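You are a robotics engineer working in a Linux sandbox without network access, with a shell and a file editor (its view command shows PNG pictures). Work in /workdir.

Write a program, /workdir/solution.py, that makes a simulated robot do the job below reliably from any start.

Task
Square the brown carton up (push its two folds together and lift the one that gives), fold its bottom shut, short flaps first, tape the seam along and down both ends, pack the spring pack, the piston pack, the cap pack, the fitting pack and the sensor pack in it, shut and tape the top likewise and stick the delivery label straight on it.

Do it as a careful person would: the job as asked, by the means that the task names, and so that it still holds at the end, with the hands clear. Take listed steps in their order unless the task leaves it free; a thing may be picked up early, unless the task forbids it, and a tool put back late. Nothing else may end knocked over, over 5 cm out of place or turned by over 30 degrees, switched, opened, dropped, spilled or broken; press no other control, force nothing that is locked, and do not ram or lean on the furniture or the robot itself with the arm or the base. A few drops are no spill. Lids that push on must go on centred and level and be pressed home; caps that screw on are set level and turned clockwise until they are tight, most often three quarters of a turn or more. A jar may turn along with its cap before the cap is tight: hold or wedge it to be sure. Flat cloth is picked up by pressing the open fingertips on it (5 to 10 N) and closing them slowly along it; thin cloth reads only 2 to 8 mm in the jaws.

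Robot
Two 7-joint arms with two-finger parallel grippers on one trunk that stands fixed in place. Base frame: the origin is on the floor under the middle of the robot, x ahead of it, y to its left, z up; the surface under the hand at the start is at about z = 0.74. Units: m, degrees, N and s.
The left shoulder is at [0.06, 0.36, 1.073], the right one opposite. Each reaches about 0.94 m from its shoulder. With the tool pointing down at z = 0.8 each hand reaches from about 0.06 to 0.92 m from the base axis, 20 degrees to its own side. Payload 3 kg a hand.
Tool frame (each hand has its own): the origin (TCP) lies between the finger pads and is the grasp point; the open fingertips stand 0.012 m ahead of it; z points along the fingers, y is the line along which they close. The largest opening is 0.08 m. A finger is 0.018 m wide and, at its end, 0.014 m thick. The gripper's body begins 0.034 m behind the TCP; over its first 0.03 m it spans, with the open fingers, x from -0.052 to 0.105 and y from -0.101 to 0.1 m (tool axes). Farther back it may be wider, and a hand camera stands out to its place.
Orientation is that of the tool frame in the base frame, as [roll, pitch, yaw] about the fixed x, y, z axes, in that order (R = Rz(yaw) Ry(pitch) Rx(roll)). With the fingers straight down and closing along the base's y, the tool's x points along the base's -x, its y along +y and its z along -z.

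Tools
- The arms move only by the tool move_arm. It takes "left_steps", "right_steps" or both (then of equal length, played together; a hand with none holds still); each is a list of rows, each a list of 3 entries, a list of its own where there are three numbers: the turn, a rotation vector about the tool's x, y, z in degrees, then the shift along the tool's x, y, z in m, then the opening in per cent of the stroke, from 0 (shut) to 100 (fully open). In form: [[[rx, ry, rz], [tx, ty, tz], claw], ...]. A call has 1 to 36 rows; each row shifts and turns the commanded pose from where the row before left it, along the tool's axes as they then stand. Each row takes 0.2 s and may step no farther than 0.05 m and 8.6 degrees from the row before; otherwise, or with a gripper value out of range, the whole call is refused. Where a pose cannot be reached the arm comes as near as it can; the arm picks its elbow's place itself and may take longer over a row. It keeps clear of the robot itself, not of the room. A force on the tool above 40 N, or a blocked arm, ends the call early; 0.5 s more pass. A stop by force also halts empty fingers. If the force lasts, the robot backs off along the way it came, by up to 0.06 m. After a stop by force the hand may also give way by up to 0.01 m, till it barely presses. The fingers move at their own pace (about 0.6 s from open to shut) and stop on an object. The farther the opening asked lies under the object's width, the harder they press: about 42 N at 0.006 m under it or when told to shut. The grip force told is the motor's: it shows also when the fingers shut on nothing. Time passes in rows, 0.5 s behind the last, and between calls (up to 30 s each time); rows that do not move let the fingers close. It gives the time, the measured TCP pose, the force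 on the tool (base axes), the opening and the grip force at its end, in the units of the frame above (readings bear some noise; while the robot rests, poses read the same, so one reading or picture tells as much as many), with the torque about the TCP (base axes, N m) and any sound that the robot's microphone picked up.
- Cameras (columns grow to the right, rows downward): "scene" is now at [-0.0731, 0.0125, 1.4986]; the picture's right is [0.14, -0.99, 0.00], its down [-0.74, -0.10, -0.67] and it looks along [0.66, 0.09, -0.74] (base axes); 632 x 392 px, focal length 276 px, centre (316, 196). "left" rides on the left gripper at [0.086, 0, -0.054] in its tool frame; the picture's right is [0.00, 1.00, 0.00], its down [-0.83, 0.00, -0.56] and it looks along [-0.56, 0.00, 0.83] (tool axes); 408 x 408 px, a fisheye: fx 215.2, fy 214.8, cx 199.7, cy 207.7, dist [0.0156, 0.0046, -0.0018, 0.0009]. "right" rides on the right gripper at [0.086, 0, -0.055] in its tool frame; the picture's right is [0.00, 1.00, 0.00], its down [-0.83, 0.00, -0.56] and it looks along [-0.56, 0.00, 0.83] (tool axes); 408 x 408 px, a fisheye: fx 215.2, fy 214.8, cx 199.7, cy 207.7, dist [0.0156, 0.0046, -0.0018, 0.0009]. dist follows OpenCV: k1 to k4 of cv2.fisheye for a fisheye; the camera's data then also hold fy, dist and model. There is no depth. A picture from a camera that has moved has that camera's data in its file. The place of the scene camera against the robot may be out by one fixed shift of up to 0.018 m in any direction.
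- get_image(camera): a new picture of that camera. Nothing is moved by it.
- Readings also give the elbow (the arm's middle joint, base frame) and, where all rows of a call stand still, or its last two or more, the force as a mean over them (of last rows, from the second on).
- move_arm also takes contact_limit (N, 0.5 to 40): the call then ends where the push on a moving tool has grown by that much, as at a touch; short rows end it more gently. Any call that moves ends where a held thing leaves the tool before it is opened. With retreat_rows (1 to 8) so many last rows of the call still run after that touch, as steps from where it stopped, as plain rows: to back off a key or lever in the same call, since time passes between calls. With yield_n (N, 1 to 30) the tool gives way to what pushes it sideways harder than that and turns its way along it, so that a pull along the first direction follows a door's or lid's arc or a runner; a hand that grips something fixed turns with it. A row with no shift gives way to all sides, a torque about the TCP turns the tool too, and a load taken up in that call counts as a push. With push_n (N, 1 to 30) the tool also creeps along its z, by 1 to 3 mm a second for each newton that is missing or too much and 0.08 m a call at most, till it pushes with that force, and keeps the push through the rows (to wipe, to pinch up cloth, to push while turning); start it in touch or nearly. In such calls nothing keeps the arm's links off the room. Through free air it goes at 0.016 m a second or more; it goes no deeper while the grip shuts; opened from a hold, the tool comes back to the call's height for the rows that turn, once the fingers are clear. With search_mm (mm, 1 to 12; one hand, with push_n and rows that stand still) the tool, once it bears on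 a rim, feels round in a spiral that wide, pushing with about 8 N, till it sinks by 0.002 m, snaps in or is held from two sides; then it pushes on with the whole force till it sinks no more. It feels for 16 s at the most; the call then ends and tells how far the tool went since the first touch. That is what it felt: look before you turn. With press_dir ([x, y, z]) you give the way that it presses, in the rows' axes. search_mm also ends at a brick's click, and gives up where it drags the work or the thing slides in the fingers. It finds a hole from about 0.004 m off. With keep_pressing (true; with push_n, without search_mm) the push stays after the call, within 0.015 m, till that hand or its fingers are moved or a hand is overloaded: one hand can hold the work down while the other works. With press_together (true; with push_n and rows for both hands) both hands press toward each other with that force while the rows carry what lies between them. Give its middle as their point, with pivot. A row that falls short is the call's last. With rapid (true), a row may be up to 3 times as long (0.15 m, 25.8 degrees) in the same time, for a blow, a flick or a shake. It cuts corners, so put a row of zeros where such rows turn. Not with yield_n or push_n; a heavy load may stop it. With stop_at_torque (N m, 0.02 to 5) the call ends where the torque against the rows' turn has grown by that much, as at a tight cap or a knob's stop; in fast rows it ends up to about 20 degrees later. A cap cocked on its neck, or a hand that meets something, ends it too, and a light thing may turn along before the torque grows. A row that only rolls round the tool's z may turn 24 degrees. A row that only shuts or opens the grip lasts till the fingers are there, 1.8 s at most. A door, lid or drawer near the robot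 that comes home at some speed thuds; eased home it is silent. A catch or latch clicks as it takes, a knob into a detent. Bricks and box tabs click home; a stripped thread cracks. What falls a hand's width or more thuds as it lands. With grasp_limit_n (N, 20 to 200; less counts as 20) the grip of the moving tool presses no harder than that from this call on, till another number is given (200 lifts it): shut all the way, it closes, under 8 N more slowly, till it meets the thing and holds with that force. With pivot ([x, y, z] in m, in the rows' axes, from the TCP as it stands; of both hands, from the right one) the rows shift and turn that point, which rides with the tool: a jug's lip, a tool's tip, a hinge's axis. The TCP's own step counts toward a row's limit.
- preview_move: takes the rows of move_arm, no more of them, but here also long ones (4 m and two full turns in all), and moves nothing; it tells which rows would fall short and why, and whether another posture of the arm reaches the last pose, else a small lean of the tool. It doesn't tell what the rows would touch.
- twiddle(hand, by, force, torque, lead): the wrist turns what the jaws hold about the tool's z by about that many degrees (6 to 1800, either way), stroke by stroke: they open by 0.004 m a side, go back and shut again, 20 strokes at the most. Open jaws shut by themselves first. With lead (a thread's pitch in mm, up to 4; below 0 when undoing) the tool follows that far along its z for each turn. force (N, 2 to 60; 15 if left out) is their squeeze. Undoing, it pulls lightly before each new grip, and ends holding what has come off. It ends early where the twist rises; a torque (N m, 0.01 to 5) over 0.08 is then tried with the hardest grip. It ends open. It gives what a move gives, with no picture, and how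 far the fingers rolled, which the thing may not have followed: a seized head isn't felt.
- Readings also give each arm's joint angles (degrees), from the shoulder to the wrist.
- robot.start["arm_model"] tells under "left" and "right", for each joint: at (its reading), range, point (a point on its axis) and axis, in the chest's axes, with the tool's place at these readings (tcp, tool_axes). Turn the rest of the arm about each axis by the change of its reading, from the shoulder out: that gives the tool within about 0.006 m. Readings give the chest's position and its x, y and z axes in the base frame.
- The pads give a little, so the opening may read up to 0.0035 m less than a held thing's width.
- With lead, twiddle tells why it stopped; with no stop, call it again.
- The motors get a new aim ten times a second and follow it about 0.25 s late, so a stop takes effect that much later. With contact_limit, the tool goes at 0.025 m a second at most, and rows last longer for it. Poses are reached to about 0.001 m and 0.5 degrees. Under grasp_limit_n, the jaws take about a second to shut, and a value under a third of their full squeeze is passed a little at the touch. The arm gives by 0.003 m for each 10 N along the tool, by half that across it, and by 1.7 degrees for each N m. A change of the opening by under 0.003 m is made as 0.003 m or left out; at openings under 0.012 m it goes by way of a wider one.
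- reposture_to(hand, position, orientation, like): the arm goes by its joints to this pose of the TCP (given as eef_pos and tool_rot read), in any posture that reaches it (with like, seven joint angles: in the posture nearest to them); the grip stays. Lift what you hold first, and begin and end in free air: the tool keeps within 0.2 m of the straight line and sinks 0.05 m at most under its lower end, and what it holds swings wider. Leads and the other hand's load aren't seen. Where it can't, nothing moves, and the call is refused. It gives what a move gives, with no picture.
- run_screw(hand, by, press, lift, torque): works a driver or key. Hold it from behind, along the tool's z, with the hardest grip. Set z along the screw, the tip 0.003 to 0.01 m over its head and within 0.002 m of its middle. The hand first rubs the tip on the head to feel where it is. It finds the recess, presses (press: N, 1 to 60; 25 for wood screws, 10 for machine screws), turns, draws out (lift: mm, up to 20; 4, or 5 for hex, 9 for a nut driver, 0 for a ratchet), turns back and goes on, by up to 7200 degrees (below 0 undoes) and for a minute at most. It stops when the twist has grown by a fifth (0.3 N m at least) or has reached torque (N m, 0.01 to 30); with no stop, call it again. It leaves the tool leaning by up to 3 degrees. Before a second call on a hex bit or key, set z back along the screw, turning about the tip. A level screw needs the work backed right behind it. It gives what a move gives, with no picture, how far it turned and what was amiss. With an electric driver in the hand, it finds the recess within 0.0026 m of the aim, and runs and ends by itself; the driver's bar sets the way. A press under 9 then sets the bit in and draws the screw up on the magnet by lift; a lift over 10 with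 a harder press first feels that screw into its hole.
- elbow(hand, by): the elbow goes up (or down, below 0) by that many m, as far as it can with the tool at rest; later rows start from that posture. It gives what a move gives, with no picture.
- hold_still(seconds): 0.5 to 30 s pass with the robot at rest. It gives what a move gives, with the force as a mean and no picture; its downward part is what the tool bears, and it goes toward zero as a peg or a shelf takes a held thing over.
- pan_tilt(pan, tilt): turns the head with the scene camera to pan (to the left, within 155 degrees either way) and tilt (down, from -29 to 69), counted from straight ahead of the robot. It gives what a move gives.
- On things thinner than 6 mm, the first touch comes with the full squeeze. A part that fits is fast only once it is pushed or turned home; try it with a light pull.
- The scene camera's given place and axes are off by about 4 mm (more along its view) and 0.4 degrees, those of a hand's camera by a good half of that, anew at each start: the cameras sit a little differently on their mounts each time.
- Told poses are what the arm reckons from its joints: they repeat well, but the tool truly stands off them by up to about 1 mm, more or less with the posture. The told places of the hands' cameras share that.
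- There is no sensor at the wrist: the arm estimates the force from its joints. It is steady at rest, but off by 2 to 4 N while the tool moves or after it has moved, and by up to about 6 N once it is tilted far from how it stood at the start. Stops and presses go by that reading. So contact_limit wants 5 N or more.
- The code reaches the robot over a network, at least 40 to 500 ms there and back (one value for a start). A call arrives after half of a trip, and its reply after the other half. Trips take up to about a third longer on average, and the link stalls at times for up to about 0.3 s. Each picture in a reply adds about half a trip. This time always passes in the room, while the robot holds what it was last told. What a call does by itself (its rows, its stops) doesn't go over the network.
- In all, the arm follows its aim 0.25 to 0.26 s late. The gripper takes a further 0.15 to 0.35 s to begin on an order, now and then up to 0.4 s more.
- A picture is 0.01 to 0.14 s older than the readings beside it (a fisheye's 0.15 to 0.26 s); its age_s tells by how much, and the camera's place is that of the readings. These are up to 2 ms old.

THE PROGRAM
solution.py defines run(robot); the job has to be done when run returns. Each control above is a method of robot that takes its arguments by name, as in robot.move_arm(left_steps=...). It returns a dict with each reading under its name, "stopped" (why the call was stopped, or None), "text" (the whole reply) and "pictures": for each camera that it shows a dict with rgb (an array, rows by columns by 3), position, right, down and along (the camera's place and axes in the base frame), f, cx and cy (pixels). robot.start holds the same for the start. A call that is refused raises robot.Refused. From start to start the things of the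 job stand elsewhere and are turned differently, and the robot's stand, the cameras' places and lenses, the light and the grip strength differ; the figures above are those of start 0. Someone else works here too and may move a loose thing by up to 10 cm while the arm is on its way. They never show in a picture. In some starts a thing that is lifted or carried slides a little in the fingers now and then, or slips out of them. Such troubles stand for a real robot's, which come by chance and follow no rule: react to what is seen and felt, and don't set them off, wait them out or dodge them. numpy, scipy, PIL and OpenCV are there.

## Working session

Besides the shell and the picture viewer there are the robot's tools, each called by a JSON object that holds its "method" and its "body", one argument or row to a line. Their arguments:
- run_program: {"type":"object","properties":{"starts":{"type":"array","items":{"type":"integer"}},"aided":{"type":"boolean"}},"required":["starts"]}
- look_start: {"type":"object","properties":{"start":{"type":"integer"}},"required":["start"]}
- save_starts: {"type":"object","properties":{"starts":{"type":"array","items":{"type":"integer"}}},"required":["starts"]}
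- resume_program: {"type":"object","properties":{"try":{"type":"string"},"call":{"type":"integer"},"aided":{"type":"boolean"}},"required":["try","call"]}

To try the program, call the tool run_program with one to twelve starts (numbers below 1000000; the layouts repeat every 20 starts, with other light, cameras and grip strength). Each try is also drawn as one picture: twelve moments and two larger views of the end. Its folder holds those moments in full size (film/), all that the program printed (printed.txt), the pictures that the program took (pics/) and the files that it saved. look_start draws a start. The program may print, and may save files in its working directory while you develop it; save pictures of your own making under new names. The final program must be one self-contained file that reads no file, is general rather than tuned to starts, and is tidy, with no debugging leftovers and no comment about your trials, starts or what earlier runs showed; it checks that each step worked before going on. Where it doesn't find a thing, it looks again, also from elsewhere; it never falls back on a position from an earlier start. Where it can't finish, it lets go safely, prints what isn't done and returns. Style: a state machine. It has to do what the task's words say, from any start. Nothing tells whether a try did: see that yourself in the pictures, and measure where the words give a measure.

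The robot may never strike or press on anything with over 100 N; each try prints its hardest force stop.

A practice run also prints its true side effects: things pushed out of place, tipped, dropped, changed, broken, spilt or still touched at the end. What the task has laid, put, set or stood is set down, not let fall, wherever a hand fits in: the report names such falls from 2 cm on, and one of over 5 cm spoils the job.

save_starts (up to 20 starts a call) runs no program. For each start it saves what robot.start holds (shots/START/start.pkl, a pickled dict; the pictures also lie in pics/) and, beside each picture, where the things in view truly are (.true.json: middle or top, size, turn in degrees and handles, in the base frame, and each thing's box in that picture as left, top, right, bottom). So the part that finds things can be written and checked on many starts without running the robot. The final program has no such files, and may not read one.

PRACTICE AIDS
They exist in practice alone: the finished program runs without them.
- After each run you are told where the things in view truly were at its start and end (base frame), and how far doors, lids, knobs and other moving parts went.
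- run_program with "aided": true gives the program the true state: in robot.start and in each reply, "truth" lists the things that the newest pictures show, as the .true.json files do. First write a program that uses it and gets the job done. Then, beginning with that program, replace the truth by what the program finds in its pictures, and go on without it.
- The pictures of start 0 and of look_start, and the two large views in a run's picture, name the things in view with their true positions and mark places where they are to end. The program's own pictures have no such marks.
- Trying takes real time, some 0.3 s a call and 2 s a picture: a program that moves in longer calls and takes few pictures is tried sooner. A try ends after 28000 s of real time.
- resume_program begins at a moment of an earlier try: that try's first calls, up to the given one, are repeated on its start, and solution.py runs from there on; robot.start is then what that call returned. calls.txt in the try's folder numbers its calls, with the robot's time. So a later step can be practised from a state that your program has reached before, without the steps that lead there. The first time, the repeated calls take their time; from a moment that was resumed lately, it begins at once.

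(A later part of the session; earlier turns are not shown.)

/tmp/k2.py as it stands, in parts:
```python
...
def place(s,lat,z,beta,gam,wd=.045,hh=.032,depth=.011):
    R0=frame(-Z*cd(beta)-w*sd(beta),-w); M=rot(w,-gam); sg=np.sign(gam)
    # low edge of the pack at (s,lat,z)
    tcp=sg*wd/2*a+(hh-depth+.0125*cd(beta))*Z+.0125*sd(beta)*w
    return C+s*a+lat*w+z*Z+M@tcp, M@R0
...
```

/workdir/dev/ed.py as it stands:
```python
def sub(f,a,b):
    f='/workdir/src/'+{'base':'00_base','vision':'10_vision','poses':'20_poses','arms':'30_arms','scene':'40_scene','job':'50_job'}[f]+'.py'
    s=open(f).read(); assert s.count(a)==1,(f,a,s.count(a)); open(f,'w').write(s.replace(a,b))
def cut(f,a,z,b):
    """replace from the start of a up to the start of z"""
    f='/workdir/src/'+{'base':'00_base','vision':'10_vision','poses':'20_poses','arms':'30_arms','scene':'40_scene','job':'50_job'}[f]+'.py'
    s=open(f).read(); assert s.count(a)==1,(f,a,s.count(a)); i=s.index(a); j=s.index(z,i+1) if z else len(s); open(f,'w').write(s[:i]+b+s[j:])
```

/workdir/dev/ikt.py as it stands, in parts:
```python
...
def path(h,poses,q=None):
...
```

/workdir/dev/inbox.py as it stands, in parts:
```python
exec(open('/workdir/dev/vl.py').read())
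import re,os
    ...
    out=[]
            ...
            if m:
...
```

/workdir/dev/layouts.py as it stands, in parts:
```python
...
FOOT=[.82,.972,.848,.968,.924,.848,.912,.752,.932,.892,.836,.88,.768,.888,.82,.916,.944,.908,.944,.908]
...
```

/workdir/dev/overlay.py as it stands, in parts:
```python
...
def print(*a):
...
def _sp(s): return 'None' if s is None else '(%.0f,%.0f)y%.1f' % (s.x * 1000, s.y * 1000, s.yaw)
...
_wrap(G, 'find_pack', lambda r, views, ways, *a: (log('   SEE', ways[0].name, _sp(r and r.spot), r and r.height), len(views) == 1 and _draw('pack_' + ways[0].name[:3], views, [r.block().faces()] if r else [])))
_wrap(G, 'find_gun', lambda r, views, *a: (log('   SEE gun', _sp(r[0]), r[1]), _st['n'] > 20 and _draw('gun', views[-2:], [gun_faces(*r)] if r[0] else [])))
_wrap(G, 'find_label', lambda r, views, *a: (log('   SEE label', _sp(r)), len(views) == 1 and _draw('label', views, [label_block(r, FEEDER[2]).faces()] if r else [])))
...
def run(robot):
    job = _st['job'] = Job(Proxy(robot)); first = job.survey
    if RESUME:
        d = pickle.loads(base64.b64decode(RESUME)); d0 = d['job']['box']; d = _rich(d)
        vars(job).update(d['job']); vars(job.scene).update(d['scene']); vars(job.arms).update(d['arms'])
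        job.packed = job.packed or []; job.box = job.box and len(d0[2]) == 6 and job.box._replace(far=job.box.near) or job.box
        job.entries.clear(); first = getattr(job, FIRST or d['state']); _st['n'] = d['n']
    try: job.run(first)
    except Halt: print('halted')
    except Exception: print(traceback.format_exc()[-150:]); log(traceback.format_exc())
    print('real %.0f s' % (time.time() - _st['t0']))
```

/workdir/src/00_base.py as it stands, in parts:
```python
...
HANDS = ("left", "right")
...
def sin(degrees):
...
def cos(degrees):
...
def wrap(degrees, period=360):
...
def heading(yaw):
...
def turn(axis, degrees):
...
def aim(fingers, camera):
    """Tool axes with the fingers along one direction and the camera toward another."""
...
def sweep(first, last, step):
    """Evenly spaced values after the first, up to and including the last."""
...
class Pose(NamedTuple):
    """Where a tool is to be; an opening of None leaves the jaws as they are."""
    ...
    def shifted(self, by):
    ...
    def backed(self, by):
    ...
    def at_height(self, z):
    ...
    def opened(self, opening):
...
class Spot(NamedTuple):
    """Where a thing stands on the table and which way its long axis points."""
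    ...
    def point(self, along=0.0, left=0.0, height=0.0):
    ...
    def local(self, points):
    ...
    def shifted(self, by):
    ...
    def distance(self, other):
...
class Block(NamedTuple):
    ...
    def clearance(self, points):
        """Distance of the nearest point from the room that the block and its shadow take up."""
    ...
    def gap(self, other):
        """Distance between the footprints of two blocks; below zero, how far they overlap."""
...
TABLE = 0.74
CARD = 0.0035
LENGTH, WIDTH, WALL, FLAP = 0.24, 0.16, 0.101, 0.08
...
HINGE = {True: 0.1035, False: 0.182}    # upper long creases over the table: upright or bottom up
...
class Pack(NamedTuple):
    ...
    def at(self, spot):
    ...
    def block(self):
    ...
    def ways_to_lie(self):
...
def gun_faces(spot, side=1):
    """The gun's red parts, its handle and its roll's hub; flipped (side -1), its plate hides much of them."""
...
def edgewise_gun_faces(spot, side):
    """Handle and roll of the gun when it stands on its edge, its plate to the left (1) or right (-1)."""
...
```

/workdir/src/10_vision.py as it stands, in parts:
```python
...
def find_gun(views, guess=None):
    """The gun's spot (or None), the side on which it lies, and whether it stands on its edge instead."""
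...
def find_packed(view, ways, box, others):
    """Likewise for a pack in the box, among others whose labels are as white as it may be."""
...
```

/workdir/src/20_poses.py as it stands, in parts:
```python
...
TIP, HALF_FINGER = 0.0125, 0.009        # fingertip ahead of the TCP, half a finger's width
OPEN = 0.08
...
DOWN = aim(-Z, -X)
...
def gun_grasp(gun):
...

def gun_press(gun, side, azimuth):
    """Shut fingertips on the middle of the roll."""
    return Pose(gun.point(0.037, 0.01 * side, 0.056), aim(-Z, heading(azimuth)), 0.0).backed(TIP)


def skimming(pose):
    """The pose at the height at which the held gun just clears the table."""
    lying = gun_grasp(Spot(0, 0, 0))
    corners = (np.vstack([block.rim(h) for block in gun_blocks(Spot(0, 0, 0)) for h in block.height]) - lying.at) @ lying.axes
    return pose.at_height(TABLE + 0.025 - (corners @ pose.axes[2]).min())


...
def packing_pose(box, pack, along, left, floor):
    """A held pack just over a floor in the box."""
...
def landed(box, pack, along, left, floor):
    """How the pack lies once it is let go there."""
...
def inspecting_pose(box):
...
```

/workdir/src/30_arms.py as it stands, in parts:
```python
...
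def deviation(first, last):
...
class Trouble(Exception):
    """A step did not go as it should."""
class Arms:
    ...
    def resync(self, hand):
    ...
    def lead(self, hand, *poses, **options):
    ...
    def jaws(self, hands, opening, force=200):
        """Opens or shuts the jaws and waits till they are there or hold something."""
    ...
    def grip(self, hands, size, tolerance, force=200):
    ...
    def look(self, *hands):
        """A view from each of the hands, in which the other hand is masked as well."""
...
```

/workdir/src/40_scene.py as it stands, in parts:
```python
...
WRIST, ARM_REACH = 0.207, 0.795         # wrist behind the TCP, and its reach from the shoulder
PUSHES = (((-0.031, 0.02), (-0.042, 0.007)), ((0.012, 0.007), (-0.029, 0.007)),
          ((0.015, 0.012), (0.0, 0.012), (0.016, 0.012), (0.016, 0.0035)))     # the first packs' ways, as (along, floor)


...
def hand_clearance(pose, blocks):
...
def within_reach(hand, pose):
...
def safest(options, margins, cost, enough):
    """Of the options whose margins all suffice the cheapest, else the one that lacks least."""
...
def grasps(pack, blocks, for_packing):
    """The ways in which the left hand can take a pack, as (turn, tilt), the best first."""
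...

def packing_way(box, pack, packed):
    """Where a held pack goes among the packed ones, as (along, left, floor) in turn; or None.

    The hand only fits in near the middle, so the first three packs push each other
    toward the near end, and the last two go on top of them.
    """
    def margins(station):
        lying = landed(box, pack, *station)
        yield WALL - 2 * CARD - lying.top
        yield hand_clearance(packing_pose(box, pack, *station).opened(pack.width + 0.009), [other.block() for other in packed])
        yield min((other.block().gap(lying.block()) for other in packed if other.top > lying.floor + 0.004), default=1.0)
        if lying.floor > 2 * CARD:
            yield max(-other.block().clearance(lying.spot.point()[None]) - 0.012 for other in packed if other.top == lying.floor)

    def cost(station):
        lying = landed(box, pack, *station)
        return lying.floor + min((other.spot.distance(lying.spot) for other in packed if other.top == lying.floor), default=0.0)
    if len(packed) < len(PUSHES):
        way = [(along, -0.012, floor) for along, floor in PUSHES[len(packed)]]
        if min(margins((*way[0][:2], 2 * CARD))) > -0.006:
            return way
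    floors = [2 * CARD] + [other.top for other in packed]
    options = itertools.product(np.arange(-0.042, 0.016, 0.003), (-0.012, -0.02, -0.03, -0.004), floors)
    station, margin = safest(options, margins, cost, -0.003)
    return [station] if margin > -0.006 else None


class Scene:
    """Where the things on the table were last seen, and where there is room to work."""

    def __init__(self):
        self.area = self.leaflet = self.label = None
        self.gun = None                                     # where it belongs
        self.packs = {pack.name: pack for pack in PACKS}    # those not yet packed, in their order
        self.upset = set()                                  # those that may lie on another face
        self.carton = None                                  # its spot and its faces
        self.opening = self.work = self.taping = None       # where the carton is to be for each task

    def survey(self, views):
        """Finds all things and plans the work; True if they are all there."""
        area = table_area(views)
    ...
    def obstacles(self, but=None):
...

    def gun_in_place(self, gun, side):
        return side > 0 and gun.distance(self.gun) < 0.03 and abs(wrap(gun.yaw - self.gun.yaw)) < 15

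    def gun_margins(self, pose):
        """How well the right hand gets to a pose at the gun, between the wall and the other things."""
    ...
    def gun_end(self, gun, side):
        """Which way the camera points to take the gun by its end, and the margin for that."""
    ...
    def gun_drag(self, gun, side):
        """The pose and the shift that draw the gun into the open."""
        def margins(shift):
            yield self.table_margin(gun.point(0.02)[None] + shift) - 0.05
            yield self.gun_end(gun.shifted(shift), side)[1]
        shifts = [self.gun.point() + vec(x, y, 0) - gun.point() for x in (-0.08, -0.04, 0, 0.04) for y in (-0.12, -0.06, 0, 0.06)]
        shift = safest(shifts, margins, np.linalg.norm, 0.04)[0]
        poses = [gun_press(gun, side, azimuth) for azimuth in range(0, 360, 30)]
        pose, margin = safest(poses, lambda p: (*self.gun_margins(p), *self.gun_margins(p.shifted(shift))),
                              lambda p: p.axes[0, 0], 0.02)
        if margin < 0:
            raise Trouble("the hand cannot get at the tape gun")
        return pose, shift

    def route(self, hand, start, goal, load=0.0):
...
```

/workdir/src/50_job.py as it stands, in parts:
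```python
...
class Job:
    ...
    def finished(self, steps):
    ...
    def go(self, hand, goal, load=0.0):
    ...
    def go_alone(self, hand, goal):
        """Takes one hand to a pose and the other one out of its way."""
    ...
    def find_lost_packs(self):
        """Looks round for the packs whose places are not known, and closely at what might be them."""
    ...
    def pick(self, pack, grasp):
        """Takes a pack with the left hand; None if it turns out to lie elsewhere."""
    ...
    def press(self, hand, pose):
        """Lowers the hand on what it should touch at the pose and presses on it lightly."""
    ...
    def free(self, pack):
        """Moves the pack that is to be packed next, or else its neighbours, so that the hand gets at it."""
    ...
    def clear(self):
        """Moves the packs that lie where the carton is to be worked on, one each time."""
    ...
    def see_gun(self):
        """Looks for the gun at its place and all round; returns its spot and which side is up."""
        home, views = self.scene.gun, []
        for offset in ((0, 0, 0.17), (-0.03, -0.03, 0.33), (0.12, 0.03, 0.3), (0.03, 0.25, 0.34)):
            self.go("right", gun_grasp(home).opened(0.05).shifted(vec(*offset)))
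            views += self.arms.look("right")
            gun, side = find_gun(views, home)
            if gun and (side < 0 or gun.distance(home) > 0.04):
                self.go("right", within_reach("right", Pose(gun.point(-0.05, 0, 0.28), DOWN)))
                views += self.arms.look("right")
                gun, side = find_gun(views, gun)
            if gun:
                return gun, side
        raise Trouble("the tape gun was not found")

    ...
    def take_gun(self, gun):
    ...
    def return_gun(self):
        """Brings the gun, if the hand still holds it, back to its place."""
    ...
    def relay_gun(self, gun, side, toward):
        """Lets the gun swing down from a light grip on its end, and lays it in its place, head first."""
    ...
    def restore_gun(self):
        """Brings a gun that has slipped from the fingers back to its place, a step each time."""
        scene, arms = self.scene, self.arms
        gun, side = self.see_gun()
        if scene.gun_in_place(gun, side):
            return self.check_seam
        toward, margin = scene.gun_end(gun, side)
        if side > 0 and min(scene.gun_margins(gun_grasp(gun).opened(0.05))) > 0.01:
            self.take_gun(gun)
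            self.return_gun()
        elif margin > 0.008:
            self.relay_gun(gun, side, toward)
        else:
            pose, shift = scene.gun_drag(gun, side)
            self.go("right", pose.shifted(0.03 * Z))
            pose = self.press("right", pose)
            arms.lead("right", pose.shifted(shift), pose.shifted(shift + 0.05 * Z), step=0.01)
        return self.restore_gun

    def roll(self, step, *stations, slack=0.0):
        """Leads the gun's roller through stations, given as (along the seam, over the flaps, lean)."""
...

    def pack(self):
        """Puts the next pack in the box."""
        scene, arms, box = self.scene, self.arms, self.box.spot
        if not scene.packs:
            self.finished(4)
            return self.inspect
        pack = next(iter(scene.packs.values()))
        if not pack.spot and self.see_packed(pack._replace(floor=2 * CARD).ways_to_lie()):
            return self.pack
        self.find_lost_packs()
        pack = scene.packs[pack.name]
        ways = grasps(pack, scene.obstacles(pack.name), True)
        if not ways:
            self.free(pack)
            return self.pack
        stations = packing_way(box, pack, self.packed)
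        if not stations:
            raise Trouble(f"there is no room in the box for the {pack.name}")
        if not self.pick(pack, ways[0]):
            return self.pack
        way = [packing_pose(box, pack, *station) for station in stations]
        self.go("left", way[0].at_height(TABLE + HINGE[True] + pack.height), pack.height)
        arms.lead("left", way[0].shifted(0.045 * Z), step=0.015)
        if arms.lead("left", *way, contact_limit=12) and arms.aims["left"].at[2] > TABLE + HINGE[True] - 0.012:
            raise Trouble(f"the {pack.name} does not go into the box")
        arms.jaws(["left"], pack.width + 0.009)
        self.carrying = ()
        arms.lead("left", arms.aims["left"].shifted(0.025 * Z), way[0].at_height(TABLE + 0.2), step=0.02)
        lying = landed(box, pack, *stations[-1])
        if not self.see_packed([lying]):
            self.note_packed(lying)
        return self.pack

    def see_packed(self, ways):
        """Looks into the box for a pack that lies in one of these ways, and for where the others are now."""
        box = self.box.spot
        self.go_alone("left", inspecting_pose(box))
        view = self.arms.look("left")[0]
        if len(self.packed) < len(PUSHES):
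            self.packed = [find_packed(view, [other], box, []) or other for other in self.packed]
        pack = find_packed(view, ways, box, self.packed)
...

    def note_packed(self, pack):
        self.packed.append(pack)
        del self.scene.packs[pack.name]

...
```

```bash
cd /workdir; python3 - <<'E'
import sys; sys.path.insert(0,'dev'); from ed import *
sub('scene','''PUSHES = (((-0.031, 0.02), (-0.042, 0.007)), ((0.012, 0.007), (-0.029, 0.007)),
          ((0.015, 0.012), (0.0, 0.012), (0.016, 0.012), (0.016, 0.0035)))     # the first packs' ways, as (along, floor)
''','''# The first packs' ways in the box, as (along, floor): each pushes those before it on to make room for the fingers.
PUSHES = (((-0.031, 0.02), (-0.042, 0.007)),
          ((0.014, 0.027), (-0.012, 0.027), (0.012, 0.027), (0.012, 0.007), (-0.029, 0.007)),
          ((0.015, 0.013), (0.0, 0.013), (0.016, 0.013), (0.016, 0.0035)))
''')
cut('scene','def packing_way','class Scene','''def packing_way(box, pack, packed):
    """Where a held pack goes among the packed ones, as (along, left, floor) in turn; or None.

    The hand only fits in near the middle, so the first three packs push each other
    toward the near end, and the last two go on top of them.
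    """
    def room(station):
        lying = landed(box, pack, *station)
        yield WALL - 2 * CARD - lying.top
        yield hand_clearance(packing_pose(box, pack, *station).opened(pack.width + 0.009), [other.block() for other in packed])
        yield min((other.block().gap(lying.block()) for other in packed if other.top > lying.floor + 0.004), default=1.0)

    def margins(station):
        yield from room(station)
        if station[2] > 2 * CARD:
            middle = landed(box, pack, *station).spot.point()[None]
            yield max(-other.block().clearance(middle) - 0.012 for other in packed if other.top == station[2])

    def cost(station):
        lying = landed(box, pack, *station)
        return lying.floor + min((other.spot.distance(lying.spot) for other in packed if other.top == lying.floor), default=0.0)
    if len(packed) < len(PUSHES):
        way = [(along, -0.012, floor) for along, floor in PUSHES[len(packed)]]
        if min(room(way[0])) > -0.006:
            return way
    floors = [2 * CARD] + [other.top for other in packed]
    options = itertools.product(np.arange(-0.042, 0.016, 0.003), (-0.012, -0.02, -0.03, -0.004), floors)
    station, margin = safest(options, margins, cost, -0.003)
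    return [station] if margin > -0.006 else None


def regrasp(box, packed):
    """If the last pack blocks the middle of the box too early, the pose to take it again; else None."""
    *others, pack = packed
    along, left, _ = box.local(pack.spot.point())
    if len(packed) >= len(PUSHES) or along < -0.028:
        return None
    reached, skew = np.clip(along, -0.015, 0.016), wrap(pack.spot.yaw - box.yaw - 90, 180)
    opening = pack.width * cos(skew) + 0.02 * abs(sin(skew)) + 2 * abs(along - reached) + 0.01
    pose = packing_pose(box, pack, reached, np.clip(left, -0.03, -0.004), pack.floor - 0.005).opened(opening)
    fits = opening <= OPEN and abs(skew) < 35 and hand_clearance(pose, [other.block() for other in others]) > -0.006
    return pose if fits else None


''')
cut('job','    def pack(self):','    def note_packed','''    def pack(self):
        """Puts the next pack in the box."""
        scene, box = self.scene, self.box.spot
        if not scene.packs:
            self.finished(4)
            return self.inspect
        if self.packed and self.entries["repack"] < 3 and regrasp(box, self.packed):
            return self.repack
        pack = next(iter(scene.packs.values()))
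        floors = {2 * CARD, *(other.top for other in self.packed)}
        if not pack.spot and self.see_packed([way._replace(floor=floor) for way in pack.ways_to_lie() for floor in floors]):
            return self.pack
        self.find_lost_packs()
        pack = scene.packs[pack.name]
        ways = grasps(pack, scene.obstacles(pack.name), True)
        if not ways:
            self.free(pack)
            return self.pack
        stations = packing_way(box, pack, self.packed)
        if not stations:
            print(f"There is no room in the box for the {pack.name}.")
            return None
        if self.pick(pack, ways[0]):
            self.go("left", packing_pose(box, pack, *stations[0]).at_height(TABLE + HINGE[True] + pack.height), pack.height)
            self.stow(pack, stations)
        return self.pack

    def repack(self):
        """Takes up again a pack that has come down too soon, and brings it to its place."""
        arms, box = self.arms, self.box.spot
        pose = regrasp(box, self.packed)
        self.go_alone("left", pose.at_height(TABLE + 0.2))
        arms.lead("left", pose.shifted(0.03 * Z), step=0.02)
        pack = self.packed.pop()._replace(spot=None, floor=0.0)
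        self.scene.packs = {pack.name: pack, **self.scene.packs}
        if arms.lead("left", pose, contact_limit=10):
            raise Trouble(f"the fingers met something on their way to the {pack.name}")
        arms.grip(["left"], pack.width - 0.001, 0.005, 30)
        self.carrying = ("left",)
        arms.lead("left", arms.aims["left"].shifted(0.035 * Z), step=0.01)
        self.stow(pack, packing_way(box, pack, self.packed) or [(0.0, -0.012, 2 * CARD)])
        return self.pack

    def stow(self, pack, stations):
        """Leads the held pack along its way in the box, again and a little higher if it catches, and lets it go."""
        arms, box = self.arms, self.box.spot
        way = [packing_pose(box, pack, *station) for station in stations]
        arms.lead("left", way[0].shifted(0.03 * Z), step=0.015)
        for rise in (0.0, 0.007):
            arms.lead("left", *(pose.shifted(rise * Z) for pose in way), contact_limit=12)
            if deviation(arms.aims["left"], way[-1])[0] < 0.015:
                break
        if arms.aims["left"].at[2] > way[-1].at[2] + 0.03:
            raise Trouble(f"the {pack.name} does not go into the box")
        arms.jaws(["left"], pack.width + 0.009)
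        self.carrying = ()
        arms.lead("left", arms.aims["left"].shifted(0.025 * Z), way[0].at_height(TABLE + 0.2), step=0.02)
        lying = landed(box, pack, *stations[-1])
        if not self.see_packed([lying]):
            self.scene.packs[pack.name] = pack.at(None)

    def see_packed(self, ways):
        """Looks into the box for a pack that lies in one of these ways, and for where the others are now."""
        box = self.box.spot
        self.go_alone("left", inspecting_pose(box))
        view = self.arms.look("left")[0]
        if len(self.packed) < len(PUSHES):
            self.packed = [find_packed(view, [other], box, []) or other for other in self.packed]
        pack = find_packed(view, ways, box, self.packed)
        if pack:
            under = [other.top for other in self.packed if other.block().clearance(pack.spot.point()[None]) < 0]
            self.note_packed(pack._replace(floor=max([2 * CARD] + under)))
        return bool(pack)

''')
E
grep -n "def sub" -A12 dev/ed.py
```

```text
1:def sub(f,a,b):
2-    f='/workdir/src/'+{'base':'00_base','vision':'10_vision','poses':'20_poses','arms':'30_arms','scene':'40_scene','job':'50_job'}[f]+'.py'
3-    s=open(f).read(); assert s.count(a)==1,(f,a,s.count(a)); open(f,'w').write(s.replace(a,b))
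4-def cut(f,a,z,b):
5-    """replace from the start of a up to the start of z"""
6-    f='/workdir/src/'+{'base':'00_base','vision':'10_vision','poses':'20_poses','arms':'30_arms','scene':'40_scene','job':'50_job'}[f]+'.py'
7-    s=open(f).read(); assert s.count(a)==1,(f,a,s.count(a)); i=s.index(a); j=s.index(z,i+1) if z else len(s); open(f,'w').write(s[:i]+b+s[j:])
```

```bash
cd /workdir; python3 - <<'E'
import sys; sys.path.insert(0,'dev'); from ed import *
sub('job','''            self.scene.packs[pack.name] = pack.at(None)

    def see_packed''','''            self.note_packed(lying)

    def see_packed''')
sub('job','max([2 * CARD] + under)','max([min(pack.floor, 2 * CARD)] + under)')
# gun
sub('job','''        """Looks for the gun at its place and all round; returns its spot and which side is up."""''',
'''        """Looks for the gun at its place and all round; returns its spot, its side and whether it is on edge."""''')
sub('job','''            gun, side = find_gun(views, home)
            if gun and (side < 0 or gun.distance(home) > 0.04):
                self.go("right", within_reach("right", Pose(gun.point(-0.05, 0, 0.28), DOWN)))
                views += self.arms.look("right")
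                gun, side = find_gun(views, gun)
            if gun:
                return gun, side
''','''            gun, *lie = find_gun(views, home)
            if gun and not self.scene.gun_in_place(gun, *lie):
                self.go("right", within_reach("right", Pose(gun.point(-0.05, 0, 0.28), DOWN)))
                views += self.arms.look("right")
                gun, *lie = find_gun(views, gun)
            if gun:
                return gun, *lie
''')
sub('job','''        gun, side = self.see_gun()
        if scene.gun_in_place(gun, side):
            return self.check_seam
        toward, margin = scene.gun_end(gun, side)
        if side > 0 and''','''        gun, side, edgewise = self.see_gun()
        if scene.gun_in_place(gun, side, edgewise):
            return self.check_seam
        toward, margin = scene.gun_end(gun, side)
        if edgewise:
            pose, shift = scene.gun_tipping(gun, side)
            self.go("right", pose.shifted(0.05 * Z))
            arms.lead("right", pose, contact_limit=10)
            arms.lead("right", pose.shifted(shift), pose.shifted(shift + 0.05 * Z), step=0.008)
        elif side > 0 and''')
sub('job','''        gun, side = self.see_gun()
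        if not self.scene.gun_in_place(gun, side):
''','''        gun, *lie = self.see_gun()
        if not self.scene.gun_in_place(gun, *lie):
''')
sub('scene','''    def gun_in_place(self, gun, side):
        return side > 0 and gun''','''    def gun_in_place(self, gun, side, edgewise):
        return side > 0 and not edgewise and gun''')
sub('scene','''        poses = [gun_press(gun, side, azimuth) for azimuth in range(0, 360, 30)]
        pose, margin = safest(poses, lambda p: (*self.gun_margins(p), *self.gun_margins(p.shifted(shift))),
                              lambda p: p.axes[0, 0], 0.02)
        if margin < 0:
            raise Trouble("the hand cannot get at the tape gun")
        return pose, shift
''','''        return self.gun_stroke(gun.point(0.037, 0.01 * side, 0.056), shift)

    def gun_tipping(self, gun, side):
        """The pose and the shift that tip a gun that stands on its edge over onto its plate."""
        return self.gun_stroke(gun.point(0.03, -0.05 * side, 0.088), 0.085 * side * gun.left)

    def gun_stroke(self, tips, shift):
        """A pose with the shut fingertips at that place, from which the hand can make the shift; and the shift."""
        poses = [Pose(tips, aim(-Z, heading(azimuth)), 0.0).backed(TIP) for azimuth in range(0, 360, 30)]
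        pose, margin = safest(poses, lambda p: (*self.gun_margins(p), *self.gun_margins(p.shifted(shift))),
                              lambda p: p.axes[0, 0], 0.02)
        if margin < 0:
            raise Trouble("the hand cannot get at the tape gun")
        return pose, shift
''')
cut('poses','def gun_press','def skimming','')
s=open('dev/overlay.py').read()
s=s.replace("[gun_faces(*r)] if r[0] else []","[(edgewise_gun_faces if r[2] else gun_faces)(*r[:2])] if r[0] else []").replace("_sp(r[0]), r[1]), _st","_sp(r[0]), r[1:]), _st")
s=s.replace("        job.entries.clear(); first","        if not isinstance(job.scene.leaflet, Spot): f = job.scene.leaflet; job.scene.leaflet = Spot(f[0], (f[1] + f[2]) / 2, 0)\n        job.entries.clear(); first")
open('dev/overlay.py','w').write(s)
E
grep -n "leaflet\|find_gun" dev/layouts.py dev/o.py dev/mock.py dev/mc.py; grep "====" runs/075_start68/log.txt | tail -22 | head -8; ./lg 075_start68 236 252 | cut -c1-250
```

```text
dev/layouts.py:8:    return dict(table=Block(Spot(sx,sy,0),(.39,1.09),(-.83,.47),(-.1,0)),leaflet=(FOOT[k],-.38+sy,.04+sy),flat=flat,gun=Spot(.594+sx,-.478+sy,5),label=Spot(*l['centre'][:2],l['yaw']+90),packs={p:Spot(*T[p.name]['centre'][:2],T[p.name]['yaw']) for p in PACKS})
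dev/layouts.py:14:    poly(im,L['table'],(0,0,0)); f,a,b=L['leaflet']; poly(im,Block(Spot(0,0,0),(f,f+.1),(a,b),(0,0)),(150,150,150))
dev/o.py:6:    s.leaflet=L['leaflet']; s.gun=L['gun']; s.label=L['label']; s.packs={p.name:p.at(sp) for p,sp in L['packs'].items()}; s.carton=(L['flat'],flat_block(L['flat']).faces())
dev/o.py:8:    s.area=((loc[...,0]>t.along[0])&(loc[...,1]>t.left[0])&(loc[...,1]<t.left[1])&(g[...,0]<s.leaflet[0])).astype(np.uint8)
dev/mock.py:51:find_carton=lambda v,f,g,a,sp:(g,a[0],1); find_gun=lambda v,g:(g,1); find_label=lambda v,a,g:g; find_label_on=lambda v,g,h:g; tape_cover=lambda *a:[1]
dev/mock.py:55:    s.leaflet=L['leaflet']; s.gun=L['gun']; s.label=L['label']; s.packs={p.name:p.at(sp) for p,sp in L['packs'].items()}; s.carton=(L['flat'],flat_block(L['flat']).faces())
dev/mock.py:57:    s.area=((loc[...,0]>t.along[0])&(loc[...,1]>t.left[0])&(loc[...,1]<t.left[1])&(g[...,0]<s.leaflet[0])).astype(np.uint8)
==== align (call 127, real 470 s)
==== crack (call 131, real 478 s)
==== align (call 138, real 512 s)
==== square (call 142, real 521 s)
==== align (call 148, real 560 s)
==== stand (call 152, real 570 s)
==== splay (call 158, real 597 s)
==== inspect (call 171, real 666 s)
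# /workdir/runs/075_start68
236 436s go>travel:1999 R(658,-597,807)
237 438s take_gun>take_handle:1999 R(658,-597,767)
238 440s grip>jaws:1999 R(658,-597,768) o21.8/32N
239 441s take_gun:1999 R(657,-597,792)F(-0,1,-6) o21.8/32N red_tape_gun=(693,-576,794)y5
240 444s skim:2000 R(665,-499,902) miss130/60 o0.0/25N q(-60,41,46,102,3,59,6) STOP row 10 (right hand): the held thing left the tool C_front_B=86 C_back_B=86 red_tape_gun=(657,-538,786)y-27t90
!!!! Trouble in state tape: row 10 (right hand): the held thing left the tool
242 445s release:1545 L(522,-228,967) miss4/0 R(665,-515,926) o0.0/25N C=(621,-279,871)y20t90 C_left_B=88 C_front_B=62 C_back_B=63 C_right_B=88
243 448s go>travel:1545 L(500,261,1096) miss4/0 C_front_B=51 C_back_B=51
244 451s go>travel:1545 R(500,-499,1100)
245 452s go>travel:1545 L(500,261,1096) miss4/0
==== restore_gun (call 245, real 896 s)
246 454s go>travel:1958 R(659,-597,936)
 SEE gun (664,-525)y-24.3 1
249 458s go>travel:1958 R(619,-504,1020)
 SEE gun None 1
252 465s go>travel:1958 R(630,-626,1097)
```

```bash
cd /workdir; python3 - <<'E'
import re
s=open('dev/layouts.py').read()
s=s.replace("leaflet=(FOOT[k],-.38+sy,.04+sy)","leaflet=Spot(FOOT[k],-.17+sy,0)").replace("f,a,b=L['leaflet'];","f,a,b=L['leaflet'].x,L['leaflet'].y-.21,L['leaflet'].y+.21;")
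open('dev/layouts.py','w').write(s)
s=open('dev/mock.py').read().replace("find_gun=lambda v,g:(g,1)","find_gun=lambda v,g:(g,1,False)"); open('dev/mock.py','w').write(s)
E
./build resume=075_start68:245 halt="name=='check_seam'" trouble=1
```

```text
['align', 'check_label', 'check_seam', 'clear', 'crack', 'crease', 'inspect', 'label', 'pack', 'repack', 'restore_gun', 'shut', 'splay', 'square', 'stand', 'survey', 'tape', 'turn_over']
```

{"method": "resume_program", "body": {
  "try": "075_start68",
  "call": 245,
  "aided": true
}}

```text
start 68: the program ran to its end; ended at 556 s after 40 calls; force stops 0; side effects: none; picture: runs/076_start68/film.png
truly, at the start (base frame, m): brown carton middle [0.774, -0.212, 0.742], turned -89.0 degrees; spring pack middle [0.567, 0.096, 0.756], turned -109.0 degrees; brown carton inside top [0.729, -0.213, 0.823], turned -89.0 degrees; piston pack middle [0.612, 0.22, 0.755], turned 73.0 degrees; cap pack middle [0.66, 0.062, 0.761], turned 75.0 degrees; fitting pack middle [0.658, -0.043, 0.755], turned -154.0 degrees; sensor pack middle [0.579, -0.147, 0.758], turned 139.0 degrees; delivery label middle [0.77, 0.056, 0.815], turned -74.0 degrees; label feeder middle [0.795, 0.063, 0.777], turned -74.0 degrees; brown carton front bottom flap middle [0.683, -0.214, 0.742], turned to 0.0 degrees (shut 90.0, open 0.0); brown carton left bottom flap middle [0.686, -0.173, 0.748], turned to 0.0 degrees (shut 90.0, open 0.0); brown carton back bottom flap middle [0.685, -0.374, 0.751], turned to 0.0 degrees (shut 90.0, open 0.0); brown carton left wall middle [0.773, -0.172, 0.748], turned to 2.0 degrees (shut 90.0, open 0.0); brown carton back wall middle [0.776, -0.372, 0.751], turned to 178.0 degrees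 (shut 90.0, open 0.0); brown carton left top flap middle [0.861, -0.171, 0.748], turned to 0.0 degrees (shut 90.0, open 0.0); brown carton front top flap middle [0.865, -0.211, 0.742], turned to 0.0 degrees (shut 90.0, open 0.0)
truly, at the end (base frame, m): brown carton middle [0.614, -0.261, 0.871], turned 28.0 degrees; spring pack middle [0.541, 0.13, 0.756], turned -109.0 degrees; brown carton inside top [0.576, -0.189, 0.916], turned 28.0 degrees; piston pack middle [0.612, 0.22, 0.755], turned 73.0 degrees; cap pack middle [0.599, 0.049, 0.761], turned 46.0 degrees; fitting pack middle [0.7, 0.171, 0.755], turned 175.0 degrees; sensor pack middle [0.762, 0.228, 0.758], turned 139.0 degrees; delivery label middle [0.77, 0.056, 0.815], turned -74.0 degrees; brown carton front bottom flap middle [0.6, -0.234, 0.948], turned to 50.8 degrees (shut 90.0, open 0.0); brown carton left bottom flap middle [0.504, -0.227, 0.92], turned to 87.2 degrees (shut 90.0, open 0.0); brown carton left wall middle [0.468, -0.246, 0.871], turned to 89.9 degrees (shut 90.0, open 0.0); red tape gun middle [0.639, -0.341, 0.786], turned 43.0 degrees; brown carton back bottom flap middle [0.553, -0.145, 0.948], turned to 51.2 degrees (shut 90.0, open 0.0); brown carton right bottom flap middle [0.648, -0.151, 0.92], turned to 87.2 degrees (shut 90.0, open 0.0); brown carton front top flap middle [0.614, -0.261, 0.78], turned to 0.4 degrees (shut 90.0, open 0.0); brown carton left top flap middle [0.468, -0.246, 0.784], turned to 0.0 degrees (shut 90.0, open 0.0)
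truly, parts that move: brown carton front bottom flap turns from 90 (shut) to 0 (open) degrees: 0 at the start, -90.1 to 89.8 on the way, 50.8 at the end; brown carton left bottom flap turns from 90 (shut) to 0 (open) degrees: 0 at the start, 0 to 90.2 on the way, 87.2 at the end; brown carton back bottom flap turns from 90 (shut) to 0 (open) degrees: 0 at the start, -89.6 to 90 on the way, 51.2 at the end; brown carton left wall turns from 90 (shut) to 0 (open) degrees: 2 at the start, 2 to 134.1 on the way, 89.9 at the end; brown carton back wall turns from 90 (shut) to 0 (open) degrees: 178 at the start, 45.9 to 178 on the way, 90.1 at the end; brown carton left top flap turns from 90 (shut) to 0 (open) degrees: 0 at the start, 0 to 0 on the way, 0 at the end; brown carton front top flap turns from 90 (shut) to 0 (open) degrees: 0 at the start, -0.1 to 3.7 on the way, 0.4 at the end; brown carton back top flap turns from 90 (shut) to 0 (open) degrees: 0 at the start, -0.4 to 2.7 on the way, -0.4 at the end
[247] Trouble in state restore_gun: a hand did not get to its pose
[285] HALT the hand cannot get at the tape gun
[285] halted
[285] real 801 s
```

```bash
cd /workdir; ./lg 076_start68 | cut -c1-250; ls runs/076_start68/f*jpg
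```

```text
# /workdir/runs/076_start68
==== restore_gun (call 245, real 638 s)
246 457s go>travel:2042 R(868,-674,825) miss249/18 q(-44,78,40,52,-26,32,-34) C=(622,-278,871)y20t90 spring=(541,130,756)y-109 piston=(612,220,755)y73 cap=(599,49,761)y46 fitting=(700,171,755)y175 sensor=(762,228,758)y139 delivery_label=(770,56,815)y
!!!! Trouble in state restore_gun: a hand did not get to its pose
248 458s release:1621 L(501,261,1096) miss5/0 R(851,-676,851)
249 459s go>travel:1621 L(501,261,1096) miss5/0
250 462s go>travel:1621 R(501,-497,1100) miss3/0 C_front_B=51 C_left_B=87 C_left_wall=90 C_right_B=87
251 464s go>travel:1621 L(501,261,1096) miss5/0
==== restore_gun (call 251, real 650 s)
252 466s go>travel:2042 R(660,-596,937)
 SEE gun (659,-498)y-16.9 (1, True)
255 472s go>travel:2042 R(610,-484,1020)
 SEE gun (658,-499)y-16.7 (1, True)
258 483s go>travel:2048 R(672,-555,890) o0.0/25N
259 485s :2049 R(673,-555,841) o0.0/24N
260 490s :2050 R(696,-474,890) o0.0/24N red_tape_gun=(670,-435,786)y7t90
==== restore_gun (call 260, real 694 s)
261 491s go>travel:2042 R(659,-597,937)
 SEE gun (670,-437)y6.0 (1, True)
264 498s go>travel:2042 R(620,-442,1019)
 SEE gun (669,-436)y6.3 (1, True)
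267 506s go>travel:2048 R(704,-483,890) o0.0/26N
268 509s :2049 R(705,-482,841) o0.0/25N
269 513s :2050 R(694,-398,890) o0.0/25N red_tape_gun=(654,-371,786)y31t90
==== restore_gun (call 269, real 731 s)
270 515s go>travel:2042 R(659,-597,937)
 SEE gun (656,-371)y30.1 (1, True)
273 521s go>travel:2042 R(612,-396,1021)
 SEE gun (655,-373)y29.6 (1, True)
276 531s go>travel:2048 R(706,-401,890) o0.0/23N
277 534s :2049 R(705,-400,841) o0.0/23N
278 538s :2050 R(662,-328,890) o0.0/23N C=(614,-261,871)y28t90 red_tape_gun=(639,-341,786)y43t90
==== restore_gun (call 278, real 769 s)
279 542s go>travel:2042 R(660,-598,937)
 SEE gun (640,-341)y42.2 (1, True)
282 548s go>travel:2042 R(603,-373,1019)
 SEE gun (639,-343)y41.5 (1, True)
!!!! HALT the hand cannot get at the tape gun
!!!! halted
!!!! real 801 s
runs/076_start68/f247_trouble.jpg
runs/076_start68/f254_gun.jpg
runs/076_start68/f257_gun.jpg
runs/076_start68/f263_gun.jpg
runs/076_start68/f266_gun.jpg
runs/076_start68/f272_gun.jpg
runs/076_start68/f275_gun.jpg
runs/076_start68/f281_gun.jpg
runs/076_start68/f284_gun.jpg
runs/076_start68/f285_trouble.jpg
```

```bash
cd /workdir; python3 - <<'E'
import sys; sys.path.insert(0,'dev'); from ed import *
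cut('scene','    def gun_tipping','    def gun_stroke','''    def gun_tipping(self, gun, side):
        """The pose on top of the roll of a gun that stands on its edge, and the shifts that tip it onto its plate."""
        top = edgewise_gun_faces(gun, side)[..., 2].max() - TABLE + 0.001
        lever = top * Z - 0.014 * side * gun.left
        shifts = [turn(gun.along, -side * angle) @ lever - lever for angle in sweep(0, 42, 5)]
        return self.gun_stroke(gun.point(0.033, 0.02 * side, top), shifts[-1]), shifts

''')
sub('scene','''        return self.gun_stroke(gun.point(0.037, 0.01 * side, 0.056), shift)''','''        return self.gun_stroke(gun.point(0.037, 0.01 * side, 0.056), shift), [shift]''')
sub('scene','''"""The pose and the shift that draw the gun into the open."""''','''"""The pose on the middle of the gun's roll, and the shifts that draw it into the open."""''')
sub('scene','''from which the hand can make the shift; and the shift."""''','''from which the hand can make the shift."""''')
sub('scene','''            raise Trouble("the hand cannot get at the tape gun")
        return pose, shift
''','''            raise Trouble("the hand cannot get at the tape gun")
        return pose
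''')
cut('job','''        if edgewise:
            pose, shift''','        return self.restore_gun\n\n    def roll','''        if not edgewise and side > 0 and min(scene.gun_margins(gun_grasp(gun).opened(0.05))) > 0.01:
            self.take_gun(gun)
            self.return_gun()
        elif not edgewise and margin > 0.008:
            self.relay_gun(gun, side, toward)
        else:
            pose, shifts = scene.gun_tipping(gun, side) if edgewise else scene.gun_drag(gun, side)
            self.go("right", pose.shifted(0.03 * Z))
            pose = self.press("right", pose)
            arms.lead("right", *map(pose.shifted, shifts), pose.shifted(shifts[-1] + 0.05 * Z), step=0.01)
''')
s=open('dev/overlay.py').read()
s=s.replace("        job.entries.clear(); first","        for h in HANDS: job.arms.resync(h)\n        job.entries.clear(); first")
open('dev/overlay.py','w').write(s)
E
./build resume=075_start68:245 halt="name=='check_seam'" trouble=1
```

```text
['align', 'check_label', 'check_seam', 'clear', 'crack', 'crease', 'inspect', 'label', 'pack', 'repack', 'restore_gun', 'shut', 'splay', 'square', 'stand', 'survey', 'tape', 'turn_over']
```

{"method": "resume_program", "body": {
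  "try": "075_start68",
  "call": 245,
  "aided": true
}}

```text
start 68: the program ran to its end; ended at 499 s after 28 calls; force stops 0; side effects: none; picture: runs/077_start68/film.png
truly, at the start (base frame, m): brown carton middle [0.774, -0.212, 0.742], turned -89.0 degrees; spring pack middle [0.567, 0.096, 0.756], turned -109.0 degrees; brown carton inside top [0.729, -0.213, 0.823], turned -89.0 degrees; piston pack middle [0.612, 0.22, 0.755], turned 73.0 degrees; cap pack middle [0.66, 0.062, 0.761], turned 75.0 degrees; fitting pack middle [0.658, -0.043, 0.755], turned -154.0 degrees; sensor pack middle [0.579, -0.147, 0.758], turned 139.0 degrees; delivery label middle [0.77, 0.056, 0.815], turned -74.0 degrees; label feeder middle [0.795, 0.063, 0.777], turned -74.0 degrees; brown carton front bottom flap middle [0.683, -0.214, 0.742], turned to 0.0 degrees (shut 90.0, open 0.0); brown carton left bottom flap middle [0.686, -0.173, 0.748], turned to 0.0 degrees (shut 90.0, open 0.0); brown carton back bottom flap middle [0.685, -0.374, 0.751], turned to 0.0 degrees (shut 90.0, open 0.0); brown carton left wall middle [0.773, -0.172, 0.748], turned to 2.0 degrees (shut 90.0, open 0.0); brown carton back wall middle [0.776, -0.372, 0.751], turned to 178.0 degrees (shut 90.0, open 0.0); brown carton left top flap middle [0.861, -0.171, 0.748], turned to 0.0 degrees (shut 90.0, open 0.0); brown carton front top flap middle [0.865, -0.211, 0.742], turned to 0.0 degrees (shut 90.0, open 0.0)
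truly, at the end (base frame, m): brown carton middle [0.622, -0.278, 0.871], turned 20.0 degrees; spring pack middle [0.541, 0.13, 0.756], turned -109.0 degrees; brown carton inside top [0.594, -0.201, 0.916], turned 20.0 degrees; piston pack middle [0.612, 0.22, 0.755], turned 73.0 degrees; cap pack middle [0.599, 0.049, 0.761], turned 46.0 degrees; fitting pack middle [0.7, 0.171, 0.755], turned 175.0 degrees; sensor pack middle [0.762, 0.228, 0.758], turned 139.0 degrees; delivery label middle [0.77, 0.056, 0.815], turned -74.0 degrees; red tape gun middle [0.694, -0.578, 0.769], turned 6.0 degrees; brown carton front bottom flap middle [0.611, -0.248, 0.948], turned to 50.9 degrees (shut 90.0, open 0.0); brown carton front top flap middle [0.622, -0.277, 0.78], turned to 0.4 degrees (shut 90.0, open 0.0); brown carton left bottom flap middle [0.518, -0.229, 0.92], turned to 87.2 degrees (shut 90.0, open 0.0); brown carton left wall middle [0.48, -0.242, 0.871], turned to 89.9 degrees (shut 90.0, open 0.0); brown carton right bottom flap middle [0.67, -0.173, 0.92], turned to 87.3 degrees (shut 90.0, open 0.0); brown carton left top flap middle [0.48, -0.242, 0.784], turned to 0.0 degrees (shut 90.0, open 0.0); brown carton back bottom flap middle [0.577, -0.154, 0.948], turned to 51.2 degrees (shut 90.0, open 0.0)
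truly, parts that move: brown carton front bottom flap turns from 90 (shut) to 0 (open) degrees: 0 at the start, 0 to 50.9 on the way, 50.9 at the end; brown carton left bottom flap turns from 90 (shut) to 0 (open) degrees: 0 at the start, 0 to 87.2 on the way, 87.2 at the end; brown carton back bottom flap turns from 90 (shut) to 0 (open) degrees: 0 at the start, 0 to 51.2 on the way, 51.2 at the end; brown carton left wall turns from 90 (shut) to 0 (open) degrees: 2 at the start, 2 to 89.9 on the way, 89.9 at the end; brown carton back wall turns from 90 (shut) to 0 (open) degrees: 178 at the start, 178 to 178 on the way, 178 at the end; brown carton left top flap turns from 90 (shut) to 0 (open) degrees: 0 at the start, 0 to 0 on the way, 0 at the end; brown carton front top flap turns from 90 (shut) to 0 (open) degrees: 0 at the start, 0 to 0.4 on the way, 0.4 at the end; brown carton right bottom flap turns from 90 (shut) to 0 (open) degrees: 87.3 at the start, 87.3 to 87.3 on the way, 87.3 at the end
[273] halted
[273] real 75 s
```

```bash
cd /workdir; ./lg 077_start68 | cut -c1-190
```

```text
# /workdir/runs/077_start68
==== restore_gun (call 245, real 2 s)
246 456s go>travel:2045 R(660,-597,938) C=(622,-278,871)y20t90 spring=(541,130,756)y-109 piston=(612,220,755)y73 cap=(599,49,761)y46 fitting=(700,171,755)y175 sensor=(762,228,758)y139 delive
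 SEE gun (658,-498)y-16.9 (1, True)
249 462s go>travel:2045 R(610,-484,1020)
 SEE gun (658,-499)y-16.6 (1, True)
252 469s go>travel:2056 R(694,-489,894) o0.0/25N 
253 470s press:2057 R(694,-489,880) o0.0/25N
254 472s press:2057 R(695,-489,866) miss8/0 o0.0/25N STOP row 1 (right hand): touch
255 472s press:2057 R(695,-489,866)F(-2,0,5) miss3/0 o0.0/25N
256 476s :2058 R(718,-413,893) o0.0/25N red_tape_gun=(675,-451,769)y-15
==== restore_gun (call 256, real 36 s)
257 478s go>travel:2045 R(658,-598,936)
 SEE gun (675,-453)y-16.4 (1, False)
260 481s go>travel:2045 R(628,-439,1020)
 SEE gun (675,-452)y-15.5 (1, False)
263 484s go>travel:2050 R(636,-458,807)
264 486s take_gun>take_handle:2050 R(636,-458,767)
265 488s grip>jaws:2050 R(636,-458,767) o22.1/32N
266 489s take_gun:2050 R(636,-458,792)F(-0,0,-6) o21.8/32N red_tape_gun=(675,-451,794)y-15
267 491s return_gun>skim:2051 R(660,-597,793)F(-0,-1,-6) o21.8/32N red_tape_gun=(693,-577,795)y6
268 493s return_gun:2051 R(660,-598,767) miss3/0 o21.8/32N red_tape_gun=(694,-577,769)y6
269 495s return_gun>jaws:2051 R(660,-598,767) miss3/0
270 496s return_gun:2051 R(660,-597,898)
==== restore_gun (call 270, real 71 s)
271 498s go>travel:2045 R(660,-597,938)
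 SEE gun (694,-578)y5.5 (1, False)
==== check_seam (call 273, real 75 s)
!!!! halted
!!!! real 75 s
```

```bash
cd /workdir
./lg 075_start53 385 412 | cut -c1-230; ./lg 075_start51 270 284 | cut -c1-230
```

```text
# /workdir/runs/075_start53
385 935s go_both>travel:2025 L(482,-131,1140) R(554,-326,1140)
386 942s reposture_to ease>reposture:2025 R(554,-326,1140)
 SEE carton (602,-198)y20.7 (92.8,101.3,94.1,90.0,91.9) q0.99
390 947s go>travel:2029 L(499,261,1100)
391 950s go>travel:2031 R(472,-264,1018)
394 956s go>travel:2031 R(750,-152,970) q(160,-70,-104,62,-59,96,-137)
397 962s go>travel:2033 R(557,-326,1139)
 SEE tape (1.00,1.00,1.00)
==== label (call 397, real 1988 s)
398 reposture_to swing_out>reposture:2147 REFUSED it found no way there; nothing moved
399 964s elbow swing_out>reposture:2147 R(557,-326,1140)
400 968s go_both>travel:2147 L(564,-101,848) R(639,-295,847)
401 969s slide_box:2147 L(565,-103,847) miss31/21 q(39,40,4,95,-3,46,-25) R(636,-288,847) miss57/21 q(20,26,-12,120,10,35,-110) {'left hand out of reach, approached as far as the arm can': 'row 1 (row 1: the arm would meet the oth
!!!! Trouble in state label: a hand did not get to its pose
403 971s release:1545 L(565,-103,877) R(636,-288,876)
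404 974s go>travel:1545 L(501,260,1101)
405 978s go>travel:1545 R(498,-500,1101)
406 980s go>travel:1545 L(501,260,1101)
==== check_label (call 406, real 2013 s)
407 984s go_both>travel:2177 L(485,-132,1140) R(556,-326,1140)
 SEE carton (602,-198)y20.7 (92.7,98.2,93.5,90.0,92.0) q0.99
 SEE stuck label None goal (615,-232)y20.7
==== label (call 412, real 2026 s)
# /workdir/runs/075_start51
 SEE spring pack (527,-200)y90.6 0.032
==== pack (call 271, real 1308 s)
272 672s go_both>travel:2092 L(494,160,896) R(500,-499,1100)
 SEE piston pack (495,162)y98.2 0.03
275 675s pick:2092 L(494,162,798) piston=(496,112,755)y99
276 677s pick:2092 L(495,162,768)
277 679s grip>jaws:2092 L(495,162,768) o0.0/20N
!!!! Trouble in state pack: the jaws did not close on what they were to hold
279 681s release:1545 L(496,151,795) o0.0/20N R(500,-500,1100)
280 686s go>travel:1545 L(500,260,1100)
281 687s go>travel:1545 R(500,-500,1100)
282 689s go>travel:1545 L(500,260,1100)
==== pack (call 282, real 1341 s)
283 693s go_both>travel:2092 L(494,162,898) R(500,-500,1100)
```

```bash
cd /workdir; grep -h "REFUSED" runs/07[2-5]*/log.txt | awk '{print $3}' | sed 's/:.*//' | sort | uniq -c; grep -c "reposture_to" runs/07[45]*/log.txt | tr '\n' ' ' | sed 's/runs\///g;s/\/log.txt//g'; echo; for f in runs/07[2-5]*/log.txt; do grep -B6 -A1 "REFUSED" $f | grep -v get_image | cut -c1-150 | sed "s/^/$(echo $f | cut -c15-16) /" ; done | grep "REFUSED\|q(\|====" | head -50
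```

```text
      2 ease>reposture
      3 slide_box>swing_out>reposture
074_start40:17 074_start42:17 074_start48:13 074_start49:14 074_start54:19 074_start65:17 074_start66:17 074_start72:21 075_start44:17 075_start50:18 075_start51:16 075_start53:18 075_start55:17 075_start56:0 075_start57:15 075_start58:0 075_start59:8 075_start61:0 075_start63:10 075_start68:3 
40 447 950s  take_label>go>travel:2126 L(592,214,827) q(68,46,-55,142,-26,-33,-28) 
40 449 956s  take_label:2126 L(627,214,837) o0.4/26N q(62,44,-52,136,-30,-29,-28) 
40 451 reposture_to ease>reposture:2127 REFUSED it found no way there; nothing moved
66 ==== tape (call 447, real 1930 s)
66 448 reposture_to slide_box>swing_out>reposture:1965 REFUSED it found no way there; nothing moved
72 530 reposture_to ease>reposture:2127 REFUSED it found no way there; nothing moved
53 394 956s  go>travel:2031 R(750,-152,970) q(160,-70,-104,62,-59,96,-137) 
53 395 957s  look:2032 R(751,-152,970) q(160,-70,-104,62,-59,96,-136) 
53 ==== label (call 397, real 1988 s)
53 398 reposture_to slide_box>swing_out>reposture:2147 REFUSED it found no way there; nothing moved
68 ==== tape (call 221, real 822 s)
68 222 reposture_to slide_box>swing_out>reposture:1991 REFUSED it found no way there; nothing moved
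```

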